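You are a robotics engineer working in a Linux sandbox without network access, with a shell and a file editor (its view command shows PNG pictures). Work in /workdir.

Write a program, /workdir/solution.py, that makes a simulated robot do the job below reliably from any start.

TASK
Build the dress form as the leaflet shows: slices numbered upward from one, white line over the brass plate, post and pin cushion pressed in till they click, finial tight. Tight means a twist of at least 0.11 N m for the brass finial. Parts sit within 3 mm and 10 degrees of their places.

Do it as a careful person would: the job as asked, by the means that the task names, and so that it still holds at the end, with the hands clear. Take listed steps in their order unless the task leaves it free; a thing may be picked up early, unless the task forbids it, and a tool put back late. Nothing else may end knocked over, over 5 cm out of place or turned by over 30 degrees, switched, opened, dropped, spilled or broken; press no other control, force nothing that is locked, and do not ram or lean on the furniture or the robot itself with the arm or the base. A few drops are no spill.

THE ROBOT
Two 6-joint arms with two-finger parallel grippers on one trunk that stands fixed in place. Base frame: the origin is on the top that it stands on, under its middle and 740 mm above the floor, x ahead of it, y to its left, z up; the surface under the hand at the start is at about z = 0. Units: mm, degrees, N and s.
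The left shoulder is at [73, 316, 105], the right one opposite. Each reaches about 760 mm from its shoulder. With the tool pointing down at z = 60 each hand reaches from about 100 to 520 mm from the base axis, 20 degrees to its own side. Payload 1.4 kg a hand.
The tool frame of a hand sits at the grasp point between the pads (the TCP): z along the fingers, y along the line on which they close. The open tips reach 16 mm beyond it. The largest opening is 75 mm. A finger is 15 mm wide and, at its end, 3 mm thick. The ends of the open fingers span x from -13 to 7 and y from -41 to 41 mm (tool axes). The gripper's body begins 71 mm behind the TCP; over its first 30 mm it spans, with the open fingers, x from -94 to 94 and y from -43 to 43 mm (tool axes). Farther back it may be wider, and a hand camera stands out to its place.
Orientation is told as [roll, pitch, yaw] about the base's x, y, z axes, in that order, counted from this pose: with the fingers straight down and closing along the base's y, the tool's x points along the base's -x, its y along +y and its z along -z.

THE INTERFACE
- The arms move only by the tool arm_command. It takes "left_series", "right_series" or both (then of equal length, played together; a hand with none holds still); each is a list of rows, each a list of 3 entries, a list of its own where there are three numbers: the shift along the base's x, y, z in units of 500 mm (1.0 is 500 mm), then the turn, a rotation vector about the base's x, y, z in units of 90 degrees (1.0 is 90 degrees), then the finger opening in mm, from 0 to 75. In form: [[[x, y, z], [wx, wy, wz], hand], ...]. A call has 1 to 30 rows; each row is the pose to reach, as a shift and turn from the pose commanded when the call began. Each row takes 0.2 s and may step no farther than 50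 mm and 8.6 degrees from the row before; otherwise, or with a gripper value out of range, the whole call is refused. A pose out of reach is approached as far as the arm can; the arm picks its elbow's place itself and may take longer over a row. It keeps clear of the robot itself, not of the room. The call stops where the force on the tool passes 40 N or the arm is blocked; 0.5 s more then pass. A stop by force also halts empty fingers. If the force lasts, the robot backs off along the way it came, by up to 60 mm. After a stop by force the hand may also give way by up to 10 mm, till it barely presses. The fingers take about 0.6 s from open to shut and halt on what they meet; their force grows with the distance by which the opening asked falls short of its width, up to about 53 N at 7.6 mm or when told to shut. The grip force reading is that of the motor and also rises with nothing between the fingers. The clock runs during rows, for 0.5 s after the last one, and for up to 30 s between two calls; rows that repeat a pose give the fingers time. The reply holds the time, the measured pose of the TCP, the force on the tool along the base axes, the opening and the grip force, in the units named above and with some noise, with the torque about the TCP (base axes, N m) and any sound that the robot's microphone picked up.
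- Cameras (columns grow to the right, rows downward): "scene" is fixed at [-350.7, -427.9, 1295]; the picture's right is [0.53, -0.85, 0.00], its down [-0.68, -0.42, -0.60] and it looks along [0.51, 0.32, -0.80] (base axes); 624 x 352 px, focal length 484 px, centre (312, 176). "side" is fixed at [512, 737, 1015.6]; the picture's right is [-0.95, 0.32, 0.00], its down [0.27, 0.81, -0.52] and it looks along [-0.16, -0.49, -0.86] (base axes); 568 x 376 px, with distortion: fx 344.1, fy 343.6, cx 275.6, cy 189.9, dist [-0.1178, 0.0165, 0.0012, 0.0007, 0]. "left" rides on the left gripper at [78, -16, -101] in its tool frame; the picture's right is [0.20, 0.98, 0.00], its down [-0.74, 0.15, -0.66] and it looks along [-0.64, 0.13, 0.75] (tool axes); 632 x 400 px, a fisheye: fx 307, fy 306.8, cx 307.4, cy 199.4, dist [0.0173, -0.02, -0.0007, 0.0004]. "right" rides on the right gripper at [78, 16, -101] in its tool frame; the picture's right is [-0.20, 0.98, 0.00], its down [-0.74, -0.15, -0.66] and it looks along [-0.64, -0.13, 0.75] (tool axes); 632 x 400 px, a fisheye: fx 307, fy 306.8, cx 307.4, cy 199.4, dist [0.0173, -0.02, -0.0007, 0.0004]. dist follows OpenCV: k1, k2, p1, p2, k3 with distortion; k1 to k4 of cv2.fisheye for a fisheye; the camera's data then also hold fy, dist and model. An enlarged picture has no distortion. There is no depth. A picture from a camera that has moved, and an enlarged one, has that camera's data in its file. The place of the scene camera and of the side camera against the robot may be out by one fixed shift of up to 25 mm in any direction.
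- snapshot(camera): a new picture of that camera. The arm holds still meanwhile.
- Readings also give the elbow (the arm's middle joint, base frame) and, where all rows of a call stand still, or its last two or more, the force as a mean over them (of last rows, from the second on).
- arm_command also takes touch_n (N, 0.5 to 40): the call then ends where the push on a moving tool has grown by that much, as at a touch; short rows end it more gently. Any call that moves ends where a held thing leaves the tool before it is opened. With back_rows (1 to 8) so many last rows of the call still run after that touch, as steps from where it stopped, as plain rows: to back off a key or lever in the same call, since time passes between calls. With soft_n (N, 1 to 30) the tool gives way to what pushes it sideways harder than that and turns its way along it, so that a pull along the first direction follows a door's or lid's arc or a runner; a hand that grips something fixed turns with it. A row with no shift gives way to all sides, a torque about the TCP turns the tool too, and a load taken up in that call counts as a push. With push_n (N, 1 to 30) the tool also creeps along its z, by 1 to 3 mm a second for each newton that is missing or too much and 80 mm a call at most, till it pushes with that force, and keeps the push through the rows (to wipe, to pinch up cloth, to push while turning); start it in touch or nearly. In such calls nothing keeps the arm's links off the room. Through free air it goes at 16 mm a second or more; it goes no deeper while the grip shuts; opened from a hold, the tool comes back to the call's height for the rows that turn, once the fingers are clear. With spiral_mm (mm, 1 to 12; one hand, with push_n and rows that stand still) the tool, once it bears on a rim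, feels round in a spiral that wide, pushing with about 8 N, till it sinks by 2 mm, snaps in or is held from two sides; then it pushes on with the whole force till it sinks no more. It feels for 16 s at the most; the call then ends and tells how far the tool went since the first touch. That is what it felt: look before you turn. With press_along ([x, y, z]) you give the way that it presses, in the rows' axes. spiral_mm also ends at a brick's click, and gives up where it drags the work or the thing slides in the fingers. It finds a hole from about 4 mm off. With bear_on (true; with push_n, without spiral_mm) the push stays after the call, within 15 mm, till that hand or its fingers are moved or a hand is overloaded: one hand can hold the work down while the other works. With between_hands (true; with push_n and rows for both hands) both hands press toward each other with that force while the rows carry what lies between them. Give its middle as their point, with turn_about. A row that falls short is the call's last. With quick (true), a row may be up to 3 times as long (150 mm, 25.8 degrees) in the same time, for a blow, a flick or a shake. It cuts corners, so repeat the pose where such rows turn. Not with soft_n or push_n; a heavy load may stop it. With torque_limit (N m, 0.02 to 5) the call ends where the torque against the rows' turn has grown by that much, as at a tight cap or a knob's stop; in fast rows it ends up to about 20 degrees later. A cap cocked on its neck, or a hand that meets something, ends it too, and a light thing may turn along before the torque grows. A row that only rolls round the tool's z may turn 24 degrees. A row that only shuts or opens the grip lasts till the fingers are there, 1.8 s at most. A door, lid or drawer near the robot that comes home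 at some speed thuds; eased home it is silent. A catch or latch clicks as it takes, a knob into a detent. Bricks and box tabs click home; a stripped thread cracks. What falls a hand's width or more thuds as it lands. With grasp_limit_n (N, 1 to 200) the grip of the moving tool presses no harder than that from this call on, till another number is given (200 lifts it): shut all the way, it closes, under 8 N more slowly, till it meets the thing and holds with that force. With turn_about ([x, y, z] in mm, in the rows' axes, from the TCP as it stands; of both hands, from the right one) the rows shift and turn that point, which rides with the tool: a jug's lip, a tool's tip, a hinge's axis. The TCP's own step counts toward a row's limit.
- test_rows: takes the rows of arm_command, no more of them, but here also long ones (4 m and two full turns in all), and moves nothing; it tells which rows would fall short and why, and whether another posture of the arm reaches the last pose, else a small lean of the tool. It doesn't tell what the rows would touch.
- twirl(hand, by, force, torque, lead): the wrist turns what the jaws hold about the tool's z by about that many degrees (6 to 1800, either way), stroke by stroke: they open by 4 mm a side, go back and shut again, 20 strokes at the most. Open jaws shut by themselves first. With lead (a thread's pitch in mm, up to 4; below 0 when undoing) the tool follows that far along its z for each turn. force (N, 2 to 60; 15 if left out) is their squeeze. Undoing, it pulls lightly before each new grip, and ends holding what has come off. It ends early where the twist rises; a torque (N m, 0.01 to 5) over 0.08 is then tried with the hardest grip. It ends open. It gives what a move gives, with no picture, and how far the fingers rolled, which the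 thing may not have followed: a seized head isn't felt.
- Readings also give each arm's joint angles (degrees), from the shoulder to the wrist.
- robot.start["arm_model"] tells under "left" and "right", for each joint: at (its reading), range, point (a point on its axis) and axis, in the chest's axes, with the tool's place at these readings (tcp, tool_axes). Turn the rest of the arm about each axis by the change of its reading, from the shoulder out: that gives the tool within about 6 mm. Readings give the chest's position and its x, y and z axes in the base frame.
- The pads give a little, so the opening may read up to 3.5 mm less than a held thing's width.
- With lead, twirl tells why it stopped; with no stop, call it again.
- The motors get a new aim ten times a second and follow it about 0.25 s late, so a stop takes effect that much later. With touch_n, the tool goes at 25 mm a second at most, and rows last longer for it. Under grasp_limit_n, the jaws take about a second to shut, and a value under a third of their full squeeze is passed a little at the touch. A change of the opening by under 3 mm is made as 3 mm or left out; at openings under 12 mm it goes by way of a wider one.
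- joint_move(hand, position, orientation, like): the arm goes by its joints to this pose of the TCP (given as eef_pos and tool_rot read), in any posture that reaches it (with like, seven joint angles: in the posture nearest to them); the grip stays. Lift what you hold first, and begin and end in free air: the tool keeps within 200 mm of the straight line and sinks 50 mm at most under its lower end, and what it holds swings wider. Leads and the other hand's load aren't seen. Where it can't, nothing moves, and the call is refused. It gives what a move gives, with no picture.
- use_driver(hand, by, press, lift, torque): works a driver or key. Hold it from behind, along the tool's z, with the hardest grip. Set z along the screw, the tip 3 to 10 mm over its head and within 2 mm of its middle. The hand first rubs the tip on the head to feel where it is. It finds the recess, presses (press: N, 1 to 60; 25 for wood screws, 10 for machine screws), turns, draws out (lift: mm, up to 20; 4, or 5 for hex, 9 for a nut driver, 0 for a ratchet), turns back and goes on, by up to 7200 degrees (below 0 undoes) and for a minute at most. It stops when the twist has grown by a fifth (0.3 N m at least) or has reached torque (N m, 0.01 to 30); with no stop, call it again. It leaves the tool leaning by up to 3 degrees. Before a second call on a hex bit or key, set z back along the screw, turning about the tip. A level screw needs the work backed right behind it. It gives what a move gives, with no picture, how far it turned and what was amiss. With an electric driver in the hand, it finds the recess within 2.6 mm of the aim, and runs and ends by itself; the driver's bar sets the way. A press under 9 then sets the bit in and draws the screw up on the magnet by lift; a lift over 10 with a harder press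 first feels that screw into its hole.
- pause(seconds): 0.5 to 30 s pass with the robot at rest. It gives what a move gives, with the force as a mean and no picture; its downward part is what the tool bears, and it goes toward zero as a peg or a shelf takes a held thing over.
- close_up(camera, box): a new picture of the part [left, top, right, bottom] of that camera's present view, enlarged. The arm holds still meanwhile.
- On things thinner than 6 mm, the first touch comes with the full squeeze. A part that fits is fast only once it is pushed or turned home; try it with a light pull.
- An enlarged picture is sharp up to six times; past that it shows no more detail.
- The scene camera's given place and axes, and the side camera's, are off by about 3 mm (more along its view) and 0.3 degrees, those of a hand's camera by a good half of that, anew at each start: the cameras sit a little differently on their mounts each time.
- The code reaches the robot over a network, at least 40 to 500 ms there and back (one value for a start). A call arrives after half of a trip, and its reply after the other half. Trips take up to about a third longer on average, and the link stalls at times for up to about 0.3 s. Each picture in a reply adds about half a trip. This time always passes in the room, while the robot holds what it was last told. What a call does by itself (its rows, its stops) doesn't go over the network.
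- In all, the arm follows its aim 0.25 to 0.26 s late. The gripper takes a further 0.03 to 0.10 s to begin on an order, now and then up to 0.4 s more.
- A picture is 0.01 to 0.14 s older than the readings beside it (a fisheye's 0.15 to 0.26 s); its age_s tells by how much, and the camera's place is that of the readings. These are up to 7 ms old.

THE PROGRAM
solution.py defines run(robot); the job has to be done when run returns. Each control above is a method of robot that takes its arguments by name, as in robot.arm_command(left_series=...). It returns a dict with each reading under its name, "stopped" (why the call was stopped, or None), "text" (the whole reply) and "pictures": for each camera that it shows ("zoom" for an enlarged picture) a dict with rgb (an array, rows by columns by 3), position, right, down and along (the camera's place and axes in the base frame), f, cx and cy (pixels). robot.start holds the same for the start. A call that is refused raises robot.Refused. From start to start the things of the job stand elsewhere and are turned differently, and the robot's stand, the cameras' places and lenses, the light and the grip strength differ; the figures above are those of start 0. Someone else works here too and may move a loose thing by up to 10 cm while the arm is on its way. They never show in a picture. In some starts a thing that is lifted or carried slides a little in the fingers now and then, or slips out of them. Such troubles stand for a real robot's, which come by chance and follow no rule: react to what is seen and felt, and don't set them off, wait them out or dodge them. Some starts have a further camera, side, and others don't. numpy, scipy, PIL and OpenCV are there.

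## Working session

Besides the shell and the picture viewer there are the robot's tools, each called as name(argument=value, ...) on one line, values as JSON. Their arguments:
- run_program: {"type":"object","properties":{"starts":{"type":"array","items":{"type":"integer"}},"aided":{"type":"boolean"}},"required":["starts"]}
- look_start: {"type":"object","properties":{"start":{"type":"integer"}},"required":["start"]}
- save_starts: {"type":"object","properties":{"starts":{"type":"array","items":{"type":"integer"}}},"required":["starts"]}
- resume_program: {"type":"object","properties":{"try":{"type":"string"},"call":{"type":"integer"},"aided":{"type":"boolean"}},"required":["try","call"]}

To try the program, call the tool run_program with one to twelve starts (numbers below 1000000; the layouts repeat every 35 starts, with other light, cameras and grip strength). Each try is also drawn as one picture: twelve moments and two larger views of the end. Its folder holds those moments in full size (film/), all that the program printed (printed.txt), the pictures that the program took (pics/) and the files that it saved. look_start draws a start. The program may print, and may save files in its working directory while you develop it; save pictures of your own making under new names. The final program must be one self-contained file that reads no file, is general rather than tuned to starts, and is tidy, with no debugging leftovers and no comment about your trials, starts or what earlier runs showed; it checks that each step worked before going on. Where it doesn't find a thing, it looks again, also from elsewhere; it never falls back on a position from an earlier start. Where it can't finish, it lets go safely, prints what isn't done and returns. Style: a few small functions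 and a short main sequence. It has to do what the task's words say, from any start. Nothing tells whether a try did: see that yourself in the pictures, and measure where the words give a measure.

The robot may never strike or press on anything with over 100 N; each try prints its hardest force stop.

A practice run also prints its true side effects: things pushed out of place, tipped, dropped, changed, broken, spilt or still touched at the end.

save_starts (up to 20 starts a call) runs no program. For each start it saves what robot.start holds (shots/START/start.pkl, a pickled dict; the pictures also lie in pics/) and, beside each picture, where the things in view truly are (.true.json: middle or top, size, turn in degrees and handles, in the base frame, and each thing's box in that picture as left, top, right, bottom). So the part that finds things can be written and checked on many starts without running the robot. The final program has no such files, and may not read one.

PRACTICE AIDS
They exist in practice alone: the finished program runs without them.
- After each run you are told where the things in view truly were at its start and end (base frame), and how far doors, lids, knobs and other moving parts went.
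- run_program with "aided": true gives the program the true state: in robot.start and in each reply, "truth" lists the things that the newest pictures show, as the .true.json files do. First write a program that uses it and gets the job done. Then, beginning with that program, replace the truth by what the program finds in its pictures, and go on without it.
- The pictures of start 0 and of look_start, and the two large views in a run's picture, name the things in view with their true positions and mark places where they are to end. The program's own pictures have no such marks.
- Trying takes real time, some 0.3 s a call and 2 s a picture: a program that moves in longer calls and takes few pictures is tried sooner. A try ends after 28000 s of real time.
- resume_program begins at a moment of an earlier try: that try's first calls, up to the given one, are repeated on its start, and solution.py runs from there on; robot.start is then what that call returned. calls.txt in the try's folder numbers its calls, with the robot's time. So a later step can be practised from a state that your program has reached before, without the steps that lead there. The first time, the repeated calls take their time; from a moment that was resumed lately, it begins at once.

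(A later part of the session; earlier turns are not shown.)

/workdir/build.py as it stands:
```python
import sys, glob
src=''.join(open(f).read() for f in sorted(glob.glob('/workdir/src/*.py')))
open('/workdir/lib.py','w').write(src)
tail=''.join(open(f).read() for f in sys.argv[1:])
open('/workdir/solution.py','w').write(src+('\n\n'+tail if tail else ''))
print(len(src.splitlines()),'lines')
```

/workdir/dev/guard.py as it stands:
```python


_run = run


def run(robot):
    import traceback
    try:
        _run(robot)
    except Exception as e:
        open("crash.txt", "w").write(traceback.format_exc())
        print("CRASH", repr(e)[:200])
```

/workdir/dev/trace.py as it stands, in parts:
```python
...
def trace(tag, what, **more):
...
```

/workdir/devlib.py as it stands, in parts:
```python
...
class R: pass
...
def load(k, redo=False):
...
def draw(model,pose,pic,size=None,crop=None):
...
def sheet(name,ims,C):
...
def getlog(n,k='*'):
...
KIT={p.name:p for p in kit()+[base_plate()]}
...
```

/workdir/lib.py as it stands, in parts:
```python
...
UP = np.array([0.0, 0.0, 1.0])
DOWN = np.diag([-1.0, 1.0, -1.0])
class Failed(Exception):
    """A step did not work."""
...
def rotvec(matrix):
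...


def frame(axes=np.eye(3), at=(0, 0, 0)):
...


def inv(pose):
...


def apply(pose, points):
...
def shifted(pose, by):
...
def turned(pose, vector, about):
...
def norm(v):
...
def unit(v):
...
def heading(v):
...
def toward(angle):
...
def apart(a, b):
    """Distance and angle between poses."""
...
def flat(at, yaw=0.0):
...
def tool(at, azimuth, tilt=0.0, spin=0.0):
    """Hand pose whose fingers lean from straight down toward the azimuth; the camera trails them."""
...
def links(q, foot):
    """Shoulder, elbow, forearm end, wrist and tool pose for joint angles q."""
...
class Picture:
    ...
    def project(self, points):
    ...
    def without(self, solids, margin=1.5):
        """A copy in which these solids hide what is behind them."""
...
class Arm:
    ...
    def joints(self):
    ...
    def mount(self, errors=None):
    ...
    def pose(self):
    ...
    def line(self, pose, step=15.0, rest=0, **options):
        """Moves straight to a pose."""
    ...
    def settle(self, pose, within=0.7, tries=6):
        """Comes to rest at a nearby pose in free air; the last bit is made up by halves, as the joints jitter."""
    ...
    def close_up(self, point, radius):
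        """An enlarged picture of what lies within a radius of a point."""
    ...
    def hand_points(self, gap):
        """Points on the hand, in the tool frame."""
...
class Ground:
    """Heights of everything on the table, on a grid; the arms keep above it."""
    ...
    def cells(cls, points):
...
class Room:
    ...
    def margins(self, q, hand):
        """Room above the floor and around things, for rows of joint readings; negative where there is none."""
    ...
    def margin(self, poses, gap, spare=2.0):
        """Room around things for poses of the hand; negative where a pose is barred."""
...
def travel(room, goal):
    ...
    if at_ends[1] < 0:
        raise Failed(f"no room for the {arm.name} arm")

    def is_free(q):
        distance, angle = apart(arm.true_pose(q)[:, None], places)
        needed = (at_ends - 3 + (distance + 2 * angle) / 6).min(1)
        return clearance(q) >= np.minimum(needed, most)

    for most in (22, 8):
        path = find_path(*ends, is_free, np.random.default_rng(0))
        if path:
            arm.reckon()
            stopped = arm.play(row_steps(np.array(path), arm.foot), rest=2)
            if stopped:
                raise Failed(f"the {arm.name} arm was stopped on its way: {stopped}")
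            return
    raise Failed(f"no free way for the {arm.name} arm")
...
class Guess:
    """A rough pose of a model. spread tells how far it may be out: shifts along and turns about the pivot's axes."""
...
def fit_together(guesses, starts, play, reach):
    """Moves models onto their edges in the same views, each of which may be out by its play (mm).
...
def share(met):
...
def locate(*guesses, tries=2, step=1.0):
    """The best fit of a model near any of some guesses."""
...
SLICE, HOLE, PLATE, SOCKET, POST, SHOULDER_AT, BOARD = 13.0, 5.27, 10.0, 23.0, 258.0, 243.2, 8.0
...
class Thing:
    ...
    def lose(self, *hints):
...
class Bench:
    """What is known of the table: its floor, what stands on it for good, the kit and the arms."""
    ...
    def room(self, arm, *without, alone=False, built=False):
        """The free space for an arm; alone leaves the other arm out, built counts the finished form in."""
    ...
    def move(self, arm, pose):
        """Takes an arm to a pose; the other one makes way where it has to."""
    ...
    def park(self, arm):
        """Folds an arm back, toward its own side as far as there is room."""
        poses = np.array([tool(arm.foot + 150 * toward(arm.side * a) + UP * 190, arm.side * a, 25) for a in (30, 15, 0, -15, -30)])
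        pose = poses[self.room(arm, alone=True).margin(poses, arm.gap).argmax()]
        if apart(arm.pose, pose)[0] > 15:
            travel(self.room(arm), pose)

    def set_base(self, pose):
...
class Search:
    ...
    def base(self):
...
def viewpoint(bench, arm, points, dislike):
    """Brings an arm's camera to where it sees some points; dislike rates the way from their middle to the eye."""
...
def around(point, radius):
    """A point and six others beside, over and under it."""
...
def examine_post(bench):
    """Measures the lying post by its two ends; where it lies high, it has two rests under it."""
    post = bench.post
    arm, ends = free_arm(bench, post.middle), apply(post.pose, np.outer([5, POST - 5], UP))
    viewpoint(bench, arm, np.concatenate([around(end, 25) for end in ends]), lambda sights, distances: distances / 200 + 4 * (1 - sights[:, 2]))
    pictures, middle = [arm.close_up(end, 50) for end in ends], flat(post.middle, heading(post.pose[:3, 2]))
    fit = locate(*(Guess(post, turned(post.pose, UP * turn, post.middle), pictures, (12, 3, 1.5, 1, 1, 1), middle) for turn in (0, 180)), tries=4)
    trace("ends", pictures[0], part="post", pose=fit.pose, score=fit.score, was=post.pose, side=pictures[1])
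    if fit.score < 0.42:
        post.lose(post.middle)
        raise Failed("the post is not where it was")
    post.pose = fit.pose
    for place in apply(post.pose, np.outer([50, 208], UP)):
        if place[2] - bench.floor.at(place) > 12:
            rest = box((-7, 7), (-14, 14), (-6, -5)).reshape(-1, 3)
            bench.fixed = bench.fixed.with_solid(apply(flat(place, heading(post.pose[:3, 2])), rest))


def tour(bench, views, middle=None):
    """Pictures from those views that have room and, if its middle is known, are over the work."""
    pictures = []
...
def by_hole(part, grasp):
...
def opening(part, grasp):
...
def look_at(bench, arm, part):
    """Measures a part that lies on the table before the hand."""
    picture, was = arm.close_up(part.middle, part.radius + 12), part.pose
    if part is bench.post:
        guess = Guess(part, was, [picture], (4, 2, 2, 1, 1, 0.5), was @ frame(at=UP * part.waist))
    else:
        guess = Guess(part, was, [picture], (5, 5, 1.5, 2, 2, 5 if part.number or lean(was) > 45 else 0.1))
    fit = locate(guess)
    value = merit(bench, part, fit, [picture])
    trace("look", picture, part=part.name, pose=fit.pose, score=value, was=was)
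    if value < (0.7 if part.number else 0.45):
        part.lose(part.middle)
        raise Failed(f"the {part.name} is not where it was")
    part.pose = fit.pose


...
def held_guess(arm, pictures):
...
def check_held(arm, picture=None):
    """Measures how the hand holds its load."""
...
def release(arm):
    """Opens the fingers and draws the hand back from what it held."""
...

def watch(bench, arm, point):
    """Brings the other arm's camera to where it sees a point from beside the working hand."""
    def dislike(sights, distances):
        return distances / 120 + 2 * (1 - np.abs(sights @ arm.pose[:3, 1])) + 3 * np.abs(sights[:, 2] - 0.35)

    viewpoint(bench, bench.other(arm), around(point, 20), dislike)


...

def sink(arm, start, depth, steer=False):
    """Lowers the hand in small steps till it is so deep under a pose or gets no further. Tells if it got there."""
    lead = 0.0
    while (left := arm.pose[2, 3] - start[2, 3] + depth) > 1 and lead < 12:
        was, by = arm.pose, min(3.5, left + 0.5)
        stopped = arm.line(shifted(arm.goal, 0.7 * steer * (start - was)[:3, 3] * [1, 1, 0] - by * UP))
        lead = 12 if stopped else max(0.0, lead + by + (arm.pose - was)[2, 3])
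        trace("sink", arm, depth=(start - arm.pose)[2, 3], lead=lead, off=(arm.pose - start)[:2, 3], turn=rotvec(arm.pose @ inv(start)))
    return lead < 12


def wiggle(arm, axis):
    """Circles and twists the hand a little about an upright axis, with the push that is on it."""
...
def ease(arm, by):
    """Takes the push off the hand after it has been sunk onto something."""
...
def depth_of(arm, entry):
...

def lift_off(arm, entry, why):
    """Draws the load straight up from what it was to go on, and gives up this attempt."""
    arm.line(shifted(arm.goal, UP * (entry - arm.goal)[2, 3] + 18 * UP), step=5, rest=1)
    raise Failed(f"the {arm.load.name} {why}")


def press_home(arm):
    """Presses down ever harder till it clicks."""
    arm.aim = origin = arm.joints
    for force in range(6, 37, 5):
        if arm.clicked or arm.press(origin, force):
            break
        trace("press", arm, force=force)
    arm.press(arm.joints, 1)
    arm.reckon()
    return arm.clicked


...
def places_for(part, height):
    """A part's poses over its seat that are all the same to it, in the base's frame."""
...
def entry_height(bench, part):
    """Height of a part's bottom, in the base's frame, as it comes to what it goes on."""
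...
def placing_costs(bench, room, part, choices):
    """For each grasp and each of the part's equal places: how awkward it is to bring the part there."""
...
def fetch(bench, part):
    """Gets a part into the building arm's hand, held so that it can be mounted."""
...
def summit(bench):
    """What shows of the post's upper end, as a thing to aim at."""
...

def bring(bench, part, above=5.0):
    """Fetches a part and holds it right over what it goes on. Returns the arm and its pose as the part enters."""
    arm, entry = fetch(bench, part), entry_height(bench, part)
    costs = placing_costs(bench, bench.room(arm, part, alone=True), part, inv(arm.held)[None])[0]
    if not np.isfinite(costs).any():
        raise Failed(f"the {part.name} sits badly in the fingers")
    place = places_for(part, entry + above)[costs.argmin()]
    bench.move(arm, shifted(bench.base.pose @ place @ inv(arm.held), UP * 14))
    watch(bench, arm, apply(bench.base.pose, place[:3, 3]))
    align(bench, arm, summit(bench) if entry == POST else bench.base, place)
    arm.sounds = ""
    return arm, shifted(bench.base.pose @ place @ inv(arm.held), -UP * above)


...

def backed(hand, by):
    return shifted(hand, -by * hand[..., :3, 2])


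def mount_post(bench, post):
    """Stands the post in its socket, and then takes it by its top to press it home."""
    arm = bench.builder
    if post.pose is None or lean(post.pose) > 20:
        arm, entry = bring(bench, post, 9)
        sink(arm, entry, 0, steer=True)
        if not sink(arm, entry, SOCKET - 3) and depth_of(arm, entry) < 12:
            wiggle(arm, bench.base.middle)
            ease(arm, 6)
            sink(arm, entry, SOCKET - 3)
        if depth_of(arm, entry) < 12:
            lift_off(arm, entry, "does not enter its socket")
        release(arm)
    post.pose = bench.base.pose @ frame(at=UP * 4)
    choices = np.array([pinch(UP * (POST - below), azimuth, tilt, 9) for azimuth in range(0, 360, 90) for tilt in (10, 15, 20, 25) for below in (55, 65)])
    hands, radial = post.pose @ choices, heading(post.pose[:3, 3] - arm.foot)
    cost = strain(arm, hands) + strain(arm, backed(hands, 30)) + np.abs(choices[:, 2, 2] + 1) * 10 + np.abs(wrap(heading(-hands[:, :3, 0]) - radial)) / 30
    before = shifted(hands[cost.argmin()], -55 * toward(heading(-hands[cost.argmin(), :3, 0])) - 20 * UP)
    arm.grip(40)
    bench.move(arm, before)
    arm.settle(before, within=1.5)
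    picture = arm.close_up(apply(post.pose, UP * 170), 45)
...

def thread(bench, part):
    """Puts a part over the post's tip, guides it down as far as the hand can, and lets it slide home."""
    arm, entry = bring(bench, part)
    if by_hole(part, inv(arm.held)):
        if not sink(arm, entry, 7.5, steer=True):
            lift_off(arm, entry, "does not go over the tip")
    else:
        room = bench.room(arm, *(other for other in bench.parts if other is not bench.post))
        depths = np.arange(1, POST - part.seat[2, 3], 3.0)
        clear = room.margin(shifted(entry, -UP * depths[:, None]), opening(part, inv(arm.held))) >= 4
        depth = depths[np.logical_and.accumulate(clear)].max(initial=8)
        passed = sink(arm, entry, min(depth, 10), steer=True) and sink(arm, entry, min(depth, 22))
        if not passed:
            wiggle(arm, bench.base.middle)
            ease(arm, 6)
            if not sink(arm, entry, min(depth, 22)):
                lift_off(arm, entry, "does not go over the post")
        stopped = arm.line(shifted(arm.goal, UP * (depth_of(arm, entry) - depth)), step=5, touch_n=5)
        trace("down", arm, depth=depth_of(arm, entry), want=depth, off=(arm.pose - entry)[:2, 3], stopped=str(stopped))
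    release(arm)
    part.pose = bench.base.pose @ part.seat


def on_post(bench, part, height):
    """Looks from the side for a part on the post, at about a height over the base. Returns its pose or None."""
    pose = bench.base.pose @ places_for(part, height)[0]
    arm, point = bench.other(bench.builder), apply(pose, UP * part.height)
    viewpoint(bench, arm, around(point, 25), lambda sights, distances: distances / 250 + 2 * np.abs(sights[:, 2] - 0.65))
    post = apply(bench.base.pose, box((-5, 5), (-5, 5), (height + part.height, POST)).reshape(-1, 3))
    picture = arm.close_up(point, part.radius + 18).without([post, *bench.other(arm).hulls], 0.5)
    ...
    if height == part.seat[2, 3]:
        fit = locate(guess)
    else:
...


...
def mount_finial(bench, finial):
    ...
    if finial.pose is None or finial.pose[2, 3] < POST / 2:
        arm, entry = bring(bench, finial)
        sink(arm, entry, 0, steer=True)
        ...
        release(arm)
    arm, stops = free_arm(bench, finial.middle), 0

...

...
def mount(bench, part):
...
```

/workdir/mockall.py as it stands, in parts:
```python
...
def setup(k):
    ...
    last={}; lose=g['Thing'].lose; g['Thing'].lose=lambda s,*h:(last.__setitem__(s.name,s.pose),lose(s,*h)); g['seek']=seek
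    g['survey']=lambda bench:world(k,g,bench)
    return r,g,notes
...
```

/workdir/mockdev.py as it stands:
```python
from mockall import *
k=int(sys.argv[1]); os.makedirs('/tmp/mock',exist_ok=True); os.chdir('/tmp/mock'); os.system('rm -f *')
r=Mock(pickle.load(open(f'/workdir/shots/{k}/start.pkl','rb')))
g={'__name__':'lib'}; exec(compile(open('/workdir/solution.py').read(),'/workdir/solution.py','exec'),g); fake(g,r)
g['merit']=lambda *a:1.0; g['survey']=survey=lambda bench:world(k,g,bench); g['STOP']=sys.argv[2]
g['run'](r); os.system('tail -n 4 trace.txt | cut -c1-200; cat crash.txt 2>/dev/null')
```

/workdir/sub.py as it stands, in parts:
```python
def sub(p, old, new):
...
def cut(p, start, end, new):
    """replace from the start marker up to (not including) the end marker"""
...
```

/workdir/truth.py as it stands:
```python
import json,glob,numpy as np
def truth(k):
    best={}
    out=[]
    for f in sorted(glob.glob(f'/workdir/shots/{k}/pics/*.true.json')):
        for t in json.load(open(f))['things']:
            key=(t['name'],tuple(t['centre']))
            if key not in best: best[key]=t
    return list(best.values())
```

View /workdir/v/a.png

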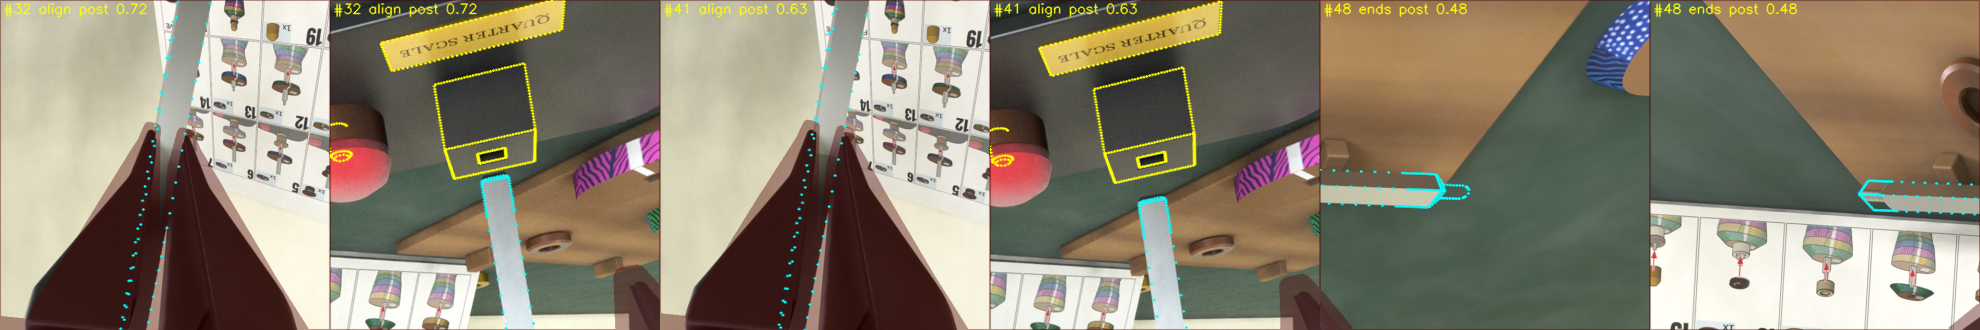

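```bash
cd /workdir && export OMP_NUM_THREADS=1 OPENBLAS_NUM_THREADS=1 && cat > tr.sh <<'E'
#!/bin/bash
# tr.sh RUN START FROM_REGEX [N] [exclude regex]
awk "/$3/{p=1} p" /workdir/runs/$1_start$2/trace.txt | grep -Ev "${5:-^sink|^press| side | around }" | sed -E 's/ +/ /g; s/\[ /[/g; s/ t=[0-9.]+//; s/ F\[[^]]*\]//; s/score //; s/array//g' | cut -c1-${W:-150} | head -${4:-40}
E
chmod +x tr.sh; ./tr.sh 031 0 locate_all 42; cat >> devlib.py <<'E'
def ckpt(n,k,call=None):
    import gzip
    fs=sorted(glob.glob(f'/workdir/runs/{n:03d}_start{k}/ckpt_{call or "*"}_*.pkz'),key=lambda f:int(f.split('_')[-2]))
    s=pickle.load(gzip.open(fs[-1],'rb')); r=R(); r.start={**s['start'][1],'pictures':s['start'][2]}; b=Bench(r)
    un=lambda o: Ground(o[1]) if o[0]=='Ground' else o[1]
    for a,d in zip(b.arms,s['arms']):
        a.__dict__.update({k:un(v) for k,v in d.items()}); T=links(a.aim,a.foot)[-1]; q=a.aim
        a.reply={**r.start,a.name+'_eef_pos':T[:3,3],a.name+'_tool_rot':Rotation.from_matrix(T[:3,:3]@DOWN).as_euler('xyz',degrees=True),a.name+'_joint angles':[-a.side*q[0],q[1],0,q[2],q[3],90+a.side*q[4],a.side*q[5]]}
    b.__dict__.update({k:un(v) for k,v in s['bench'].items()})
    for p,d in zip(b.parts+[b.base],s['parts']): p.__dict__.update(d)
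    return b
E
python3 - <<'E'
from devlib import *
b=ckpt(31,16); a=b.arms[1]; print(a.pose[:3,3],a.joints); P=a.points; print(P.min(0),P.max(0))
r=b.room(a,alone=True); print(r.margins(a.joints[None],a.hand_points(75)))
h=b.fixed.heights; row=h[Ground.cells(np.array([150.,0,0]))[0]]; ys=Ground.PLACES[0,:,1]; print(ys[row<500].min(),ys[row<500].max())
poses=np.array([tool(a.foot+150*toward(a.side*x)+UP*190,a.side*x,25) for x in (30,15,0,-15,-30)]); print(r.margin(poses,75))
E
```

```text
== locate_all {'part': (), 'cpu': 102}
#0 ends post 0.69 at [511.6 508. 25.9] lean 90 moved [-0.1 -1.2 1.3] [0.1 -0.1 -0. ]
== checkpoint call 74 cpu=104 before after locate_all ()
== clear_way {'part': (), 'cpu': 104}
restage left [501.4 395.2 81.7] gap 75.0 part=slice 12 to=[270. 580. 0.] cost=10.9
#1 look slice 12 1.12 at [467.8 106. 1.6] lean 1 moved [-0.2 -1.4 1.9] [1.7 -0.1 0.6]
at left [466.9 94.3 26. ] gap 17.8 off=[-0.7 0. 0.9]
gripped left [466.9 93.7 25.6] gap 9.4 want=11.0
#2 held slice 12 0.76 at [446.7 101. 55.8] lean 1 moved [0.2 0.3 0.4] [1. 0.3 0.2]
#3 held slice 12 0.78 at [252.3 579.7 63. ] lean 1 moved [0.2 0. -0.1] [0.6 0. 0.3]
put left [265.7 568.4 23.9] gap 9.3 off=[0.7 -0.5 -0.5]
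#4 look slice 12 1.12 at [268. 580.1 0.1] lean 0 moved [-2. 0.1 0.1] [0.1 -0.2 0.2]
== checkpoint call 93 cpu=113 before after clear_way ()
== turn_base {'part': (), 'cpu': 113}
#5 base base 0.73 at [330.5 130.1 10.2] lean 0 moved [-1.1 -0.3 1.5] [0. 0.1 0.4]
#6 base base 0.72 at [329.1 128.6 10.5] lean 0 moved [-1. -0.4 0.3] [0. -0. -0.4]
== checkpoint call 107 cpu=114 before after turn_base ()
== mount {'part': 'pin cushion', 'cpu': 114}
fetch left [326.7 127.1 88.3] gap 49.9 part=pin cushion cost=[0.4 0.1] tilt=10.0
#7 look pin cushion 0.80 at [252.3 386.2 8.7] lean 1 moved [-0.4 0.2 -0.2] [-1.1 1. 0. ]
at left [251.9 385.8 26.3] gap 46.9 off=[-0.2 -0.2 0.4]
gripped left [251.7 385.5 25.6] gap 34.6 want=36.0
#8 held pin cushion 0.80 at [245.2 382.1 65.4] lean 6 moved [0.2 0.3 -2. ] [-4.7 5.1 0. ]
#9 held pin cushion 0.66 at [372.1 90.9 25.7] lean 0 moved [0.6 -0.3 -1.3] [0.1 0.3 0. ]
#11 align pin cushion 0.35 at [370.2 91.8 26.9] lean 2 moved [-1.9 0.9 1.2] [-1. -1.9 -0. ] | base [331.4 129.6 9.5] 0.83
error left [368.4 91.9 45.7] gap 34.6 error=[-1.1 -3.4 0.9] turn=[0.9 -1.5 -0.5]
#12 held pin cushion 0.78 at [377.1 92.2 25.1] lean 5 moved [3. -0.9 -0.8] [-0.7 -5.1 -0.2]
#14 align pin cushion 0.62 at [375.6 92.6 26.4] lean 5 moved [-1.5 0.4 1.3] [0.4 0.3 -0.2] | base [331.4 129.1 9.1] 0.84
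error left [372.8 92.9 44.8] gap 34.6 error=[0.9 1.6 0.8] turn=[3.9 -3. -0.7]
#15 held pin cushion 0.81 at [375.4 91.7 24.9] lean 1 moved [1.3 -0.4 -1. ] [-0.1 -0.2 -0. ]
#17 align pin cushion 0.67 at [374.7 91.9 26. ] lean 1 moved [-0.7 0.2 1.1] [0.1 -0.4 -0.2] | base [331.8 129.4 9.3] 0.83
error left [372.7 92.4 44.4] gap 34.6 error=[1. -0.1 0.1] turn=[0.8 -0.7 -0.3]
!! call 144 ['heard: snap'] None
== checkpoint call 148 cpu=122 before after mount pin cushion
== mount {'part': 'post', 'cpu': 122}
#18 ends post 0.73 at [511. 510.3 25.7] lean 90 moved [-0.7 2.3 -0.2] [-0.2 -0.2 0.1]
fetch left [500.8 393.1 84.6] gap 75.0 part=post cost=[1.2 0.1] tilt=65.0
#19 look post 0.71 at [511.9 510.1 28.6] lean 90 moved [0.9 -0.2 2.9] [0.1 -0. -0.3]
at left [507. 379.5 38.9] gap 22.2 off=[-0.7 -0.6 0.1]
gripped left [506.7 380.2 36.9] gap 9.4 want=10.0
#20 held post 0.62 at [507.9 497. 79.3] lean 90 moved [-0.8 -0.2 -2.1] [-0.1 -0. 0.2]
#21 held post 0.67 at [331.5 132. 41.4] lean 0 moved [-0.9 1.8 -0.1] [0.3 -0. 0. ]
[ 182.16 -375.28  188.88] [-30.   -36.9  114.73  77.16  -0.    -0.  ]
[-125.01 -457.25  150.76] [ 262.36 -181.95  486.65]
(array([150.76]), array([-1.]))
-414.0 1186.0
[-1.   1.5 22.  22.  -1. ]
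```

```bash
cd /workdir && export OMP_NUM_THREADS=1 OPENBLAS_NUM_THREADS=1 && cat > t_tip.py <<'E'
from devlib import *
import sys
post=KIT['post']; tip=Thing('tip',post.shape[post.shape[:,2]>SHOULDER_AT+3],post.solid); ims=[]
for a in sys.argv[1:]:
  n,k=a.split(':')
  for i,(t,p,m) in enumerate(getlog(int(n),k)):
    if t!='ends': continue
    pics=[p,m['side']]; was=m['was']; c=apply(was,UP*122.5); mid=flat(c,heading(was[:3,2]))
    fit=locate(*(Guess(post,turned(was,UP*turn,c),pics,(12,3,3,1,1,1),mid) for turn in (0,180)),tries=4)
    poses=[turned(fit.pose,UP*turn,apply(fit.pose,UP*122.5)) for turn in (0,180)]
    poses.sort(key=lambda P:P[1,2])
    fs=[locate(Guess(tip,P,pics,(1,1,1,.1,.1,.1),frame(at=apply(P,UP*POST)))) for P in poses]
    print(a,i,round(fit.score,2),fit.pose[:3,3].round(),'tip(-y,+y)',[round(f.score,2) for f in fs])
    for f in fs: ims.append(draw(tip,f.pose,min(pics,key=lambda q:norm(q.project(apply(f.pose,UP*POST))-316)),160,14))
sheet('a',ims,8)
E
python3 t_tip.py 31:0
```

```text
31:0 0 0.68 [512. 508.  26.] tip(-y,+y) [0.69, 0.07]
31:0 18 0.67 [511. 510.  26.] tip(-y,+y) [0.54, 0.02]
31:0 36 0.68 [512. 512.  26.] tip(-y,+y) [0.48, 0.04]
31:0 48 0.73 [511. 512.  26.] tip(-y,+y) [0.56, 0.04]
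```

View /workdir/v/a.png

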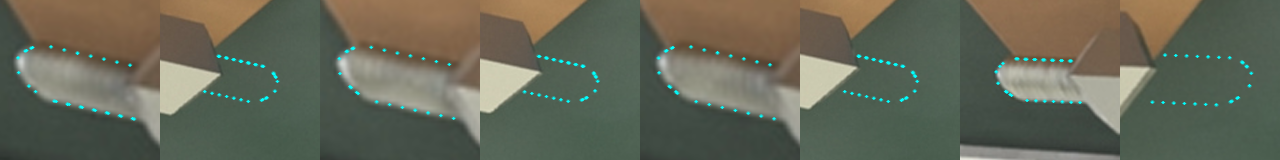

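```bash
cd /workdir && export OMP_NUM_THREADS=1 OPENBLAS_NUM_THREADS=1 && python3 - <<'E'
from sub import *
sub('g_bench','for a in (30, 15, 0, -15, -30)','for a in (15, 0, -15, 30, -30)')
sub('c_arm','needed = (at_ends - 3 + (distance','needed = (at_ends - [slack, 3] + (distance')
sub('c_arm','for most in (22, 8):','for most, slack in ((22, 3), (8, 3), (4, 8), (4, 20)):')
sub('i_handle','guess = Guess(part, was, [picture], (4, 2, 2, 1, 1, 0.5), was @ frame(at=UP * part.waist))','guess = Guess(part, was, [picture], (2, 4, 0.6, 0.5, 0.5, 1), flat(part.middle, heading(was[:3, 2])))')
cut('h_view','''    pictures, middle = [arm.close_up(end, 50)''','''    for place in apply(post.pose''','''    pictures, middle = [arm.close_up(end, 50) for end in ends], flat(post.middle, heading(post.pose[:3, 2]))

    def both_ways(pose):
        return [turned(pose, UP * turn, apply(pose, UP * SHOULDER_AT / 2)) for turn in (0, 180)]

    fit = locate(*(Guess(post, pose, pictures, (12, 3, 3, 1, 1, 1), middle) for pose in both_ways(post.pose)), tries=4)
    tip = Thing("tip", post.shape[post.shape[:, 2] > SHOULDER_AT + 3], post.solid)
    scores = [locate(Guess(tip, pose, pictures, (1, 1, 1, 0.1, 0.1, 0.1), frame(at=apply(pose, UP * POST)))).score for pose in both_ways(fit.pose)]
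    trace("ends", pictures[0], part="post", pose=fit.pose, score=fit.score, was=post.pose, side=pictures[1])
    trace("tip", np.round(np.multiply(scores, 100)))
    if fit.score < 0.42 or np.ptp(scores) < 0.1:
        post.lose(post.middle)
        raise Failed("the post is not where it was")
    post.pose = both_ways(fit.pose)[np.argmax(scores)]
''')
cut('j_job','def watch(bench, arm, point):','def sink(','''def watch(bench, arm, point, anew=False):
    """Brings the other arm's camera to where it sees a point from beside the working hand; anew asks for another side."""
    other = bench.other(arm)
    before = unit((other.pose @ other.mount())[:3, 3] - point)

    def dislike(sights, distances):
        hidden = 2 * (1 - np.abs(sights @ arm.pose[:3, 1])) * (arm.load is not bench.post)
        return distances / 120 + hidden + 3 * np.abs(sights[:, 2] - 0.35) + anew * 12 * (sights @ before) ** 8

    viewpoint(bench, other, around(point, 20), dislike)


def side_view(bench, arm, point):
    """The other arm's picture of a point, set right by where it shows the load; none if it does not show it."""
    pose, picture = arm.pose @ arm.held, bench.other(arm).close_up(point + 12 * UP, 55)
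    seen = locate(Guess(arm.load, pose, [picture.without(arm.hulls, 3)], (4, 4, 4, 0.3, 0.3, 0.3)), step=1.5)
    trace("side", picture.without(arm.hulls, 3), part=arm.load.name, pose=seen.pose, score=seen.score, was=pose)
    picture.pose = shifted(picture.pose, (pose - seen.pose)[:3, 3])
    return [picture.without(arm.hulls, 2)] * (seen.score > 0.38)


def measure_pair(bench, arm, target, point, own):
    """Measures the load and what it goes on, near a point, in the same pictures."""
    part, hand, was = arm.load, arm.pose, bench.base.pose @ target.seat

    def aim(pictures, pose, spread):
        load = [apply(hand @ arm.held, part.solid)]
        return Guess(target, pose, [picture.without(load, 2) for picture in pictures], (*spread, 0.1, 0.1, 0.3), frame(at=point))

    pictures = [own, *side_view(bench, arm, point)]
    if part is bench.post:
        watch(bench, arm, point, anew=True)
        pictures += side_view(bench, arm, point)
    found = locate(aim([own], was, (4, 4, 1.5)))
    if len(pictures) > 1:
        found = locate(aim(pictures, found.pose, (3, 3, 3)))
    guesses = [held_guess(arm, pictures), aim(pictures, found.pose, (4, 4, 1.5 * len(pictures)))]
    (pose, found), met = fit_together(guesses, [guess.pose for guess in guesses], [0.01, 3, 3][:len(pictures)], 2.5 + 2 * (part is bench.post))
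    trace("align", pictures[-3 + (len(pictures) > 2)] if len(pictures) > 2 else own, part=part.name, pose=pose, score=share(met[0]), was=hand @ arm.held, target=(target.name, found, share(met[1])), **({"side": pictures[-1]} if len(pictures) > 1 else {}))
    if min(map(share, met)) < 0.3:
        raise Failed(f"the {part.name} and the {target.name} are not seen as they should be")
    if target is bench.base:
        pose, found = shifted(np.array([pose, found]), UP * (was - found)[2, 3] * (part is bench.post))
    arm.held = inv(hand) @ pose
    bench.set_base(flat((found @ inv(target.seat))[:3, 3], heading(found[:3, 0])))


def align(bench, arm, target, place):
    """Holds the load at a place in the base's frame, as the cameras see it against the target."""
    for _ in range(6):
        was, held, point = bench.base.pose, arm.held, apply(bench.base.pose, place[:3, 3]) - 10 * UP
        arm.settle(was @ place @ inv(held), within=0.6)
        own = arm.close_up(arm.pose[:3, 3] if arm.load is bench.post else point, 50)
        check_held(arm, own)
        if apart(held, arm.held)[0] < 5:
            measure_pair(bench, arm, target, point, own)
        error = inv(bench.base.pose @ place) @ arm.pose @ arm.held
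        trace("error", arm, error=error[:3, 3], turn=rotvec(error))
        if norm(error[:3, 3] * [1, 1, 0.5]) < 1.5 and norm(rotvec(error)) < 1.5 and apart(was, bench.base.pose)[0] < 1:
            return
    if norm(error[:2, 3]) > 2.5 or norm(rotvec(error)) > 2.5:
        raise Failed(f"the {arm.load.name} cannot be held steady over its place")


''')
cut('j_job','def lift_off(','def press_home(','')
cut('j_job','def bring(bench, part, above=5.0):','def backed(','''def insert(bench, part, enter, above=5.0):
    """Fetches a part, holds it right over what it goes on and lets it enter there; if it does not, it is aimed anew."""
    arm, height = fetch(bench, part), entry_height(bench, part)
    costs = placing_costs(bench, bench.room(arm, part, alone=True), part, inv(arm.held)[None])[0]
    if not np.isfinite(costs).any():
        raise Failed(f"the {part.name} sits badly in the fingers")
    place = places_for(part, height + above)[costs.argmin()]
    bench.move(arm, shifted(bench.base.pose @ place @ inv(arm.held), UP * 14))
    watch(bench, arm, apply(bench.base.pose, place[:3, 3]))
    check_held(arm)
    for _ in range(4):
        align(bench, arm, summit(bench) if height == POST else bench.base, place)
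        entry, arm.sounds = shifted(bench.base.pose @ place @ inv(arm.held), -UP * above), ""
        if enter(bench, arm, entry):
            return release(arm)
        trace("STUCK", arm)
        arm.line(shifted(arm.goal, UP * (entry - arm.goal)[2, 3] + 15 * UP), step=5, rest=1)
    raise Failed(f"the {part.name} does not go into its place")


def onto_pin(bench, arm, entry):
    sink(arm, entry, 0, steer=True)
    sink(arm, entry, 11.5)
    return press_home(arm)


def into_socket(bench, arm, entry):
    if sink(arm, entry, 4, steer=True) and not sink(arm, entry, SOCKET - 3):
        ease(arm, 8)
    return depth_of(arm, entry) > 14


def onto_tip(bench, arm, entry):
    sink(arm, entry, 0, steer=True)
    if not sink(arm, entry, 9):
        ease(arm, 8)
    return depth_of(arm, entry) > 3


def over_post(bench, arm, entry):
    """Guides the load down the post as far as the hand can."""
    part = arm.load
    if by_hole(part, inv(arm.held)):
        return sink(arm, entry, 7.5, steer=True)
    room = bench.room(arm, *(other for other in bench.parts if other is not bench.post))
    depths = np.arange(1, POST - part.seat[2, 3], 3.0)
    clear = room.margin(shifted(entry, -UP * depths[:, None]), opening(part, inv(arm.held))) >= 4
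    depth = depths[np.logical_and.accumulate(clear)].max(initial=8)
    if not sink(arm, entry, min(depth, 10), steer=True):
        return False
    if not sink(arm, entry, min(depth, 22)):
        wiggle(arm, bench.base.middle)
        ease(arm, 6)
        if not sink(arm, entry, min(depth, 22)):
            return False
    stopped = arm.line(shifted(arm.goal, UP * (depth_of(arm, entry) - depth)), step=5, touch_n=5)
    trace("down", arm, depth=depth_of(arm, entry), want=depth, off=(arm.pose - entry)[:2, 3], stopped=str(stopped))
    return True


def mount_cushion(bench, cushion):
    insert(bench, cushion, onto_pin)


''')
cut('j_job','''        arm, entry = bring(bench, post, 9)''','''    post.pose = bench.base.pose @ frame(at=UP * 4)''','''        insert(bench, post, into_socket, 9)
''')
cut('j_job','def thread(bench, part):','def on_post(','')
sub('j_job','''        thread(bench, part)
''','''        insert(bench, part, over_post)
        part.pose = bench.base.pose @ part.seat
''')
cut('j_job','''        arm, entry = bring(bench, finial)''','''    arm, stops = free_arm''','''        insert(bench, finial, onto_tip)
''')
sub('j_job','''        was, by = arm.pose, min(3.5, left + 0.5)
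        stopped = arm.line(shifted(arm.goal, 0.7 * steer * (start - was)[:3, 3] * [1, 1, 0] - by * UP))''','''        was, by = arm.pose, min(3.5, left + 0.5)
        stopped = arm.line(shifted(arm.goal, 0.7 * steer * ((start - was) @ arm.held)[:3, 3] * [1, 1, 0] - by * UP))''')
E
python3 build.py dev/trace.py dev/full.py dev/guard.py && sed -i "s/^g\['merit'\]/ex=g['examine_post']; g['examine_post']=lambda b:None; g['merit']/" mockdev.py && sed -i "s/    g\['survey'\]=lambda/    g['examine_post']=lambda b:None; g['survey']=lambda/" mockall.py && python3 mockdev.py 0 collar; grep -n "bring\|lift_off" src/*.py
```

```text
2450 lines
sink left t=0.0 [327.1 130.6 262.1] F[ 0.1 -1.   0. ] gap 30.0 depth=22.6 lead=0.5 off=[ 0.1 -0.5] turn=[-0.1  0.2 -0.1]
down left t=0.0 [326.6 131.1 181.7] F[ 0.1 -1.   0. ] gap 30.0 depth=103.0 want=103.0 off=[-0.5  0. ] stopped=None
#26 seat collar score 0.90 at [331.3 129.1  31.9] lean 0 moved [0. 0. 0.] [ 0.  0. -0.]
== checkpoint call 133 t=0.0 cpu=26 before after mount collar
src/j_job.py:184:    """For each grasp and each of the part's equal places: how awkward it is to bring the part there."""
```

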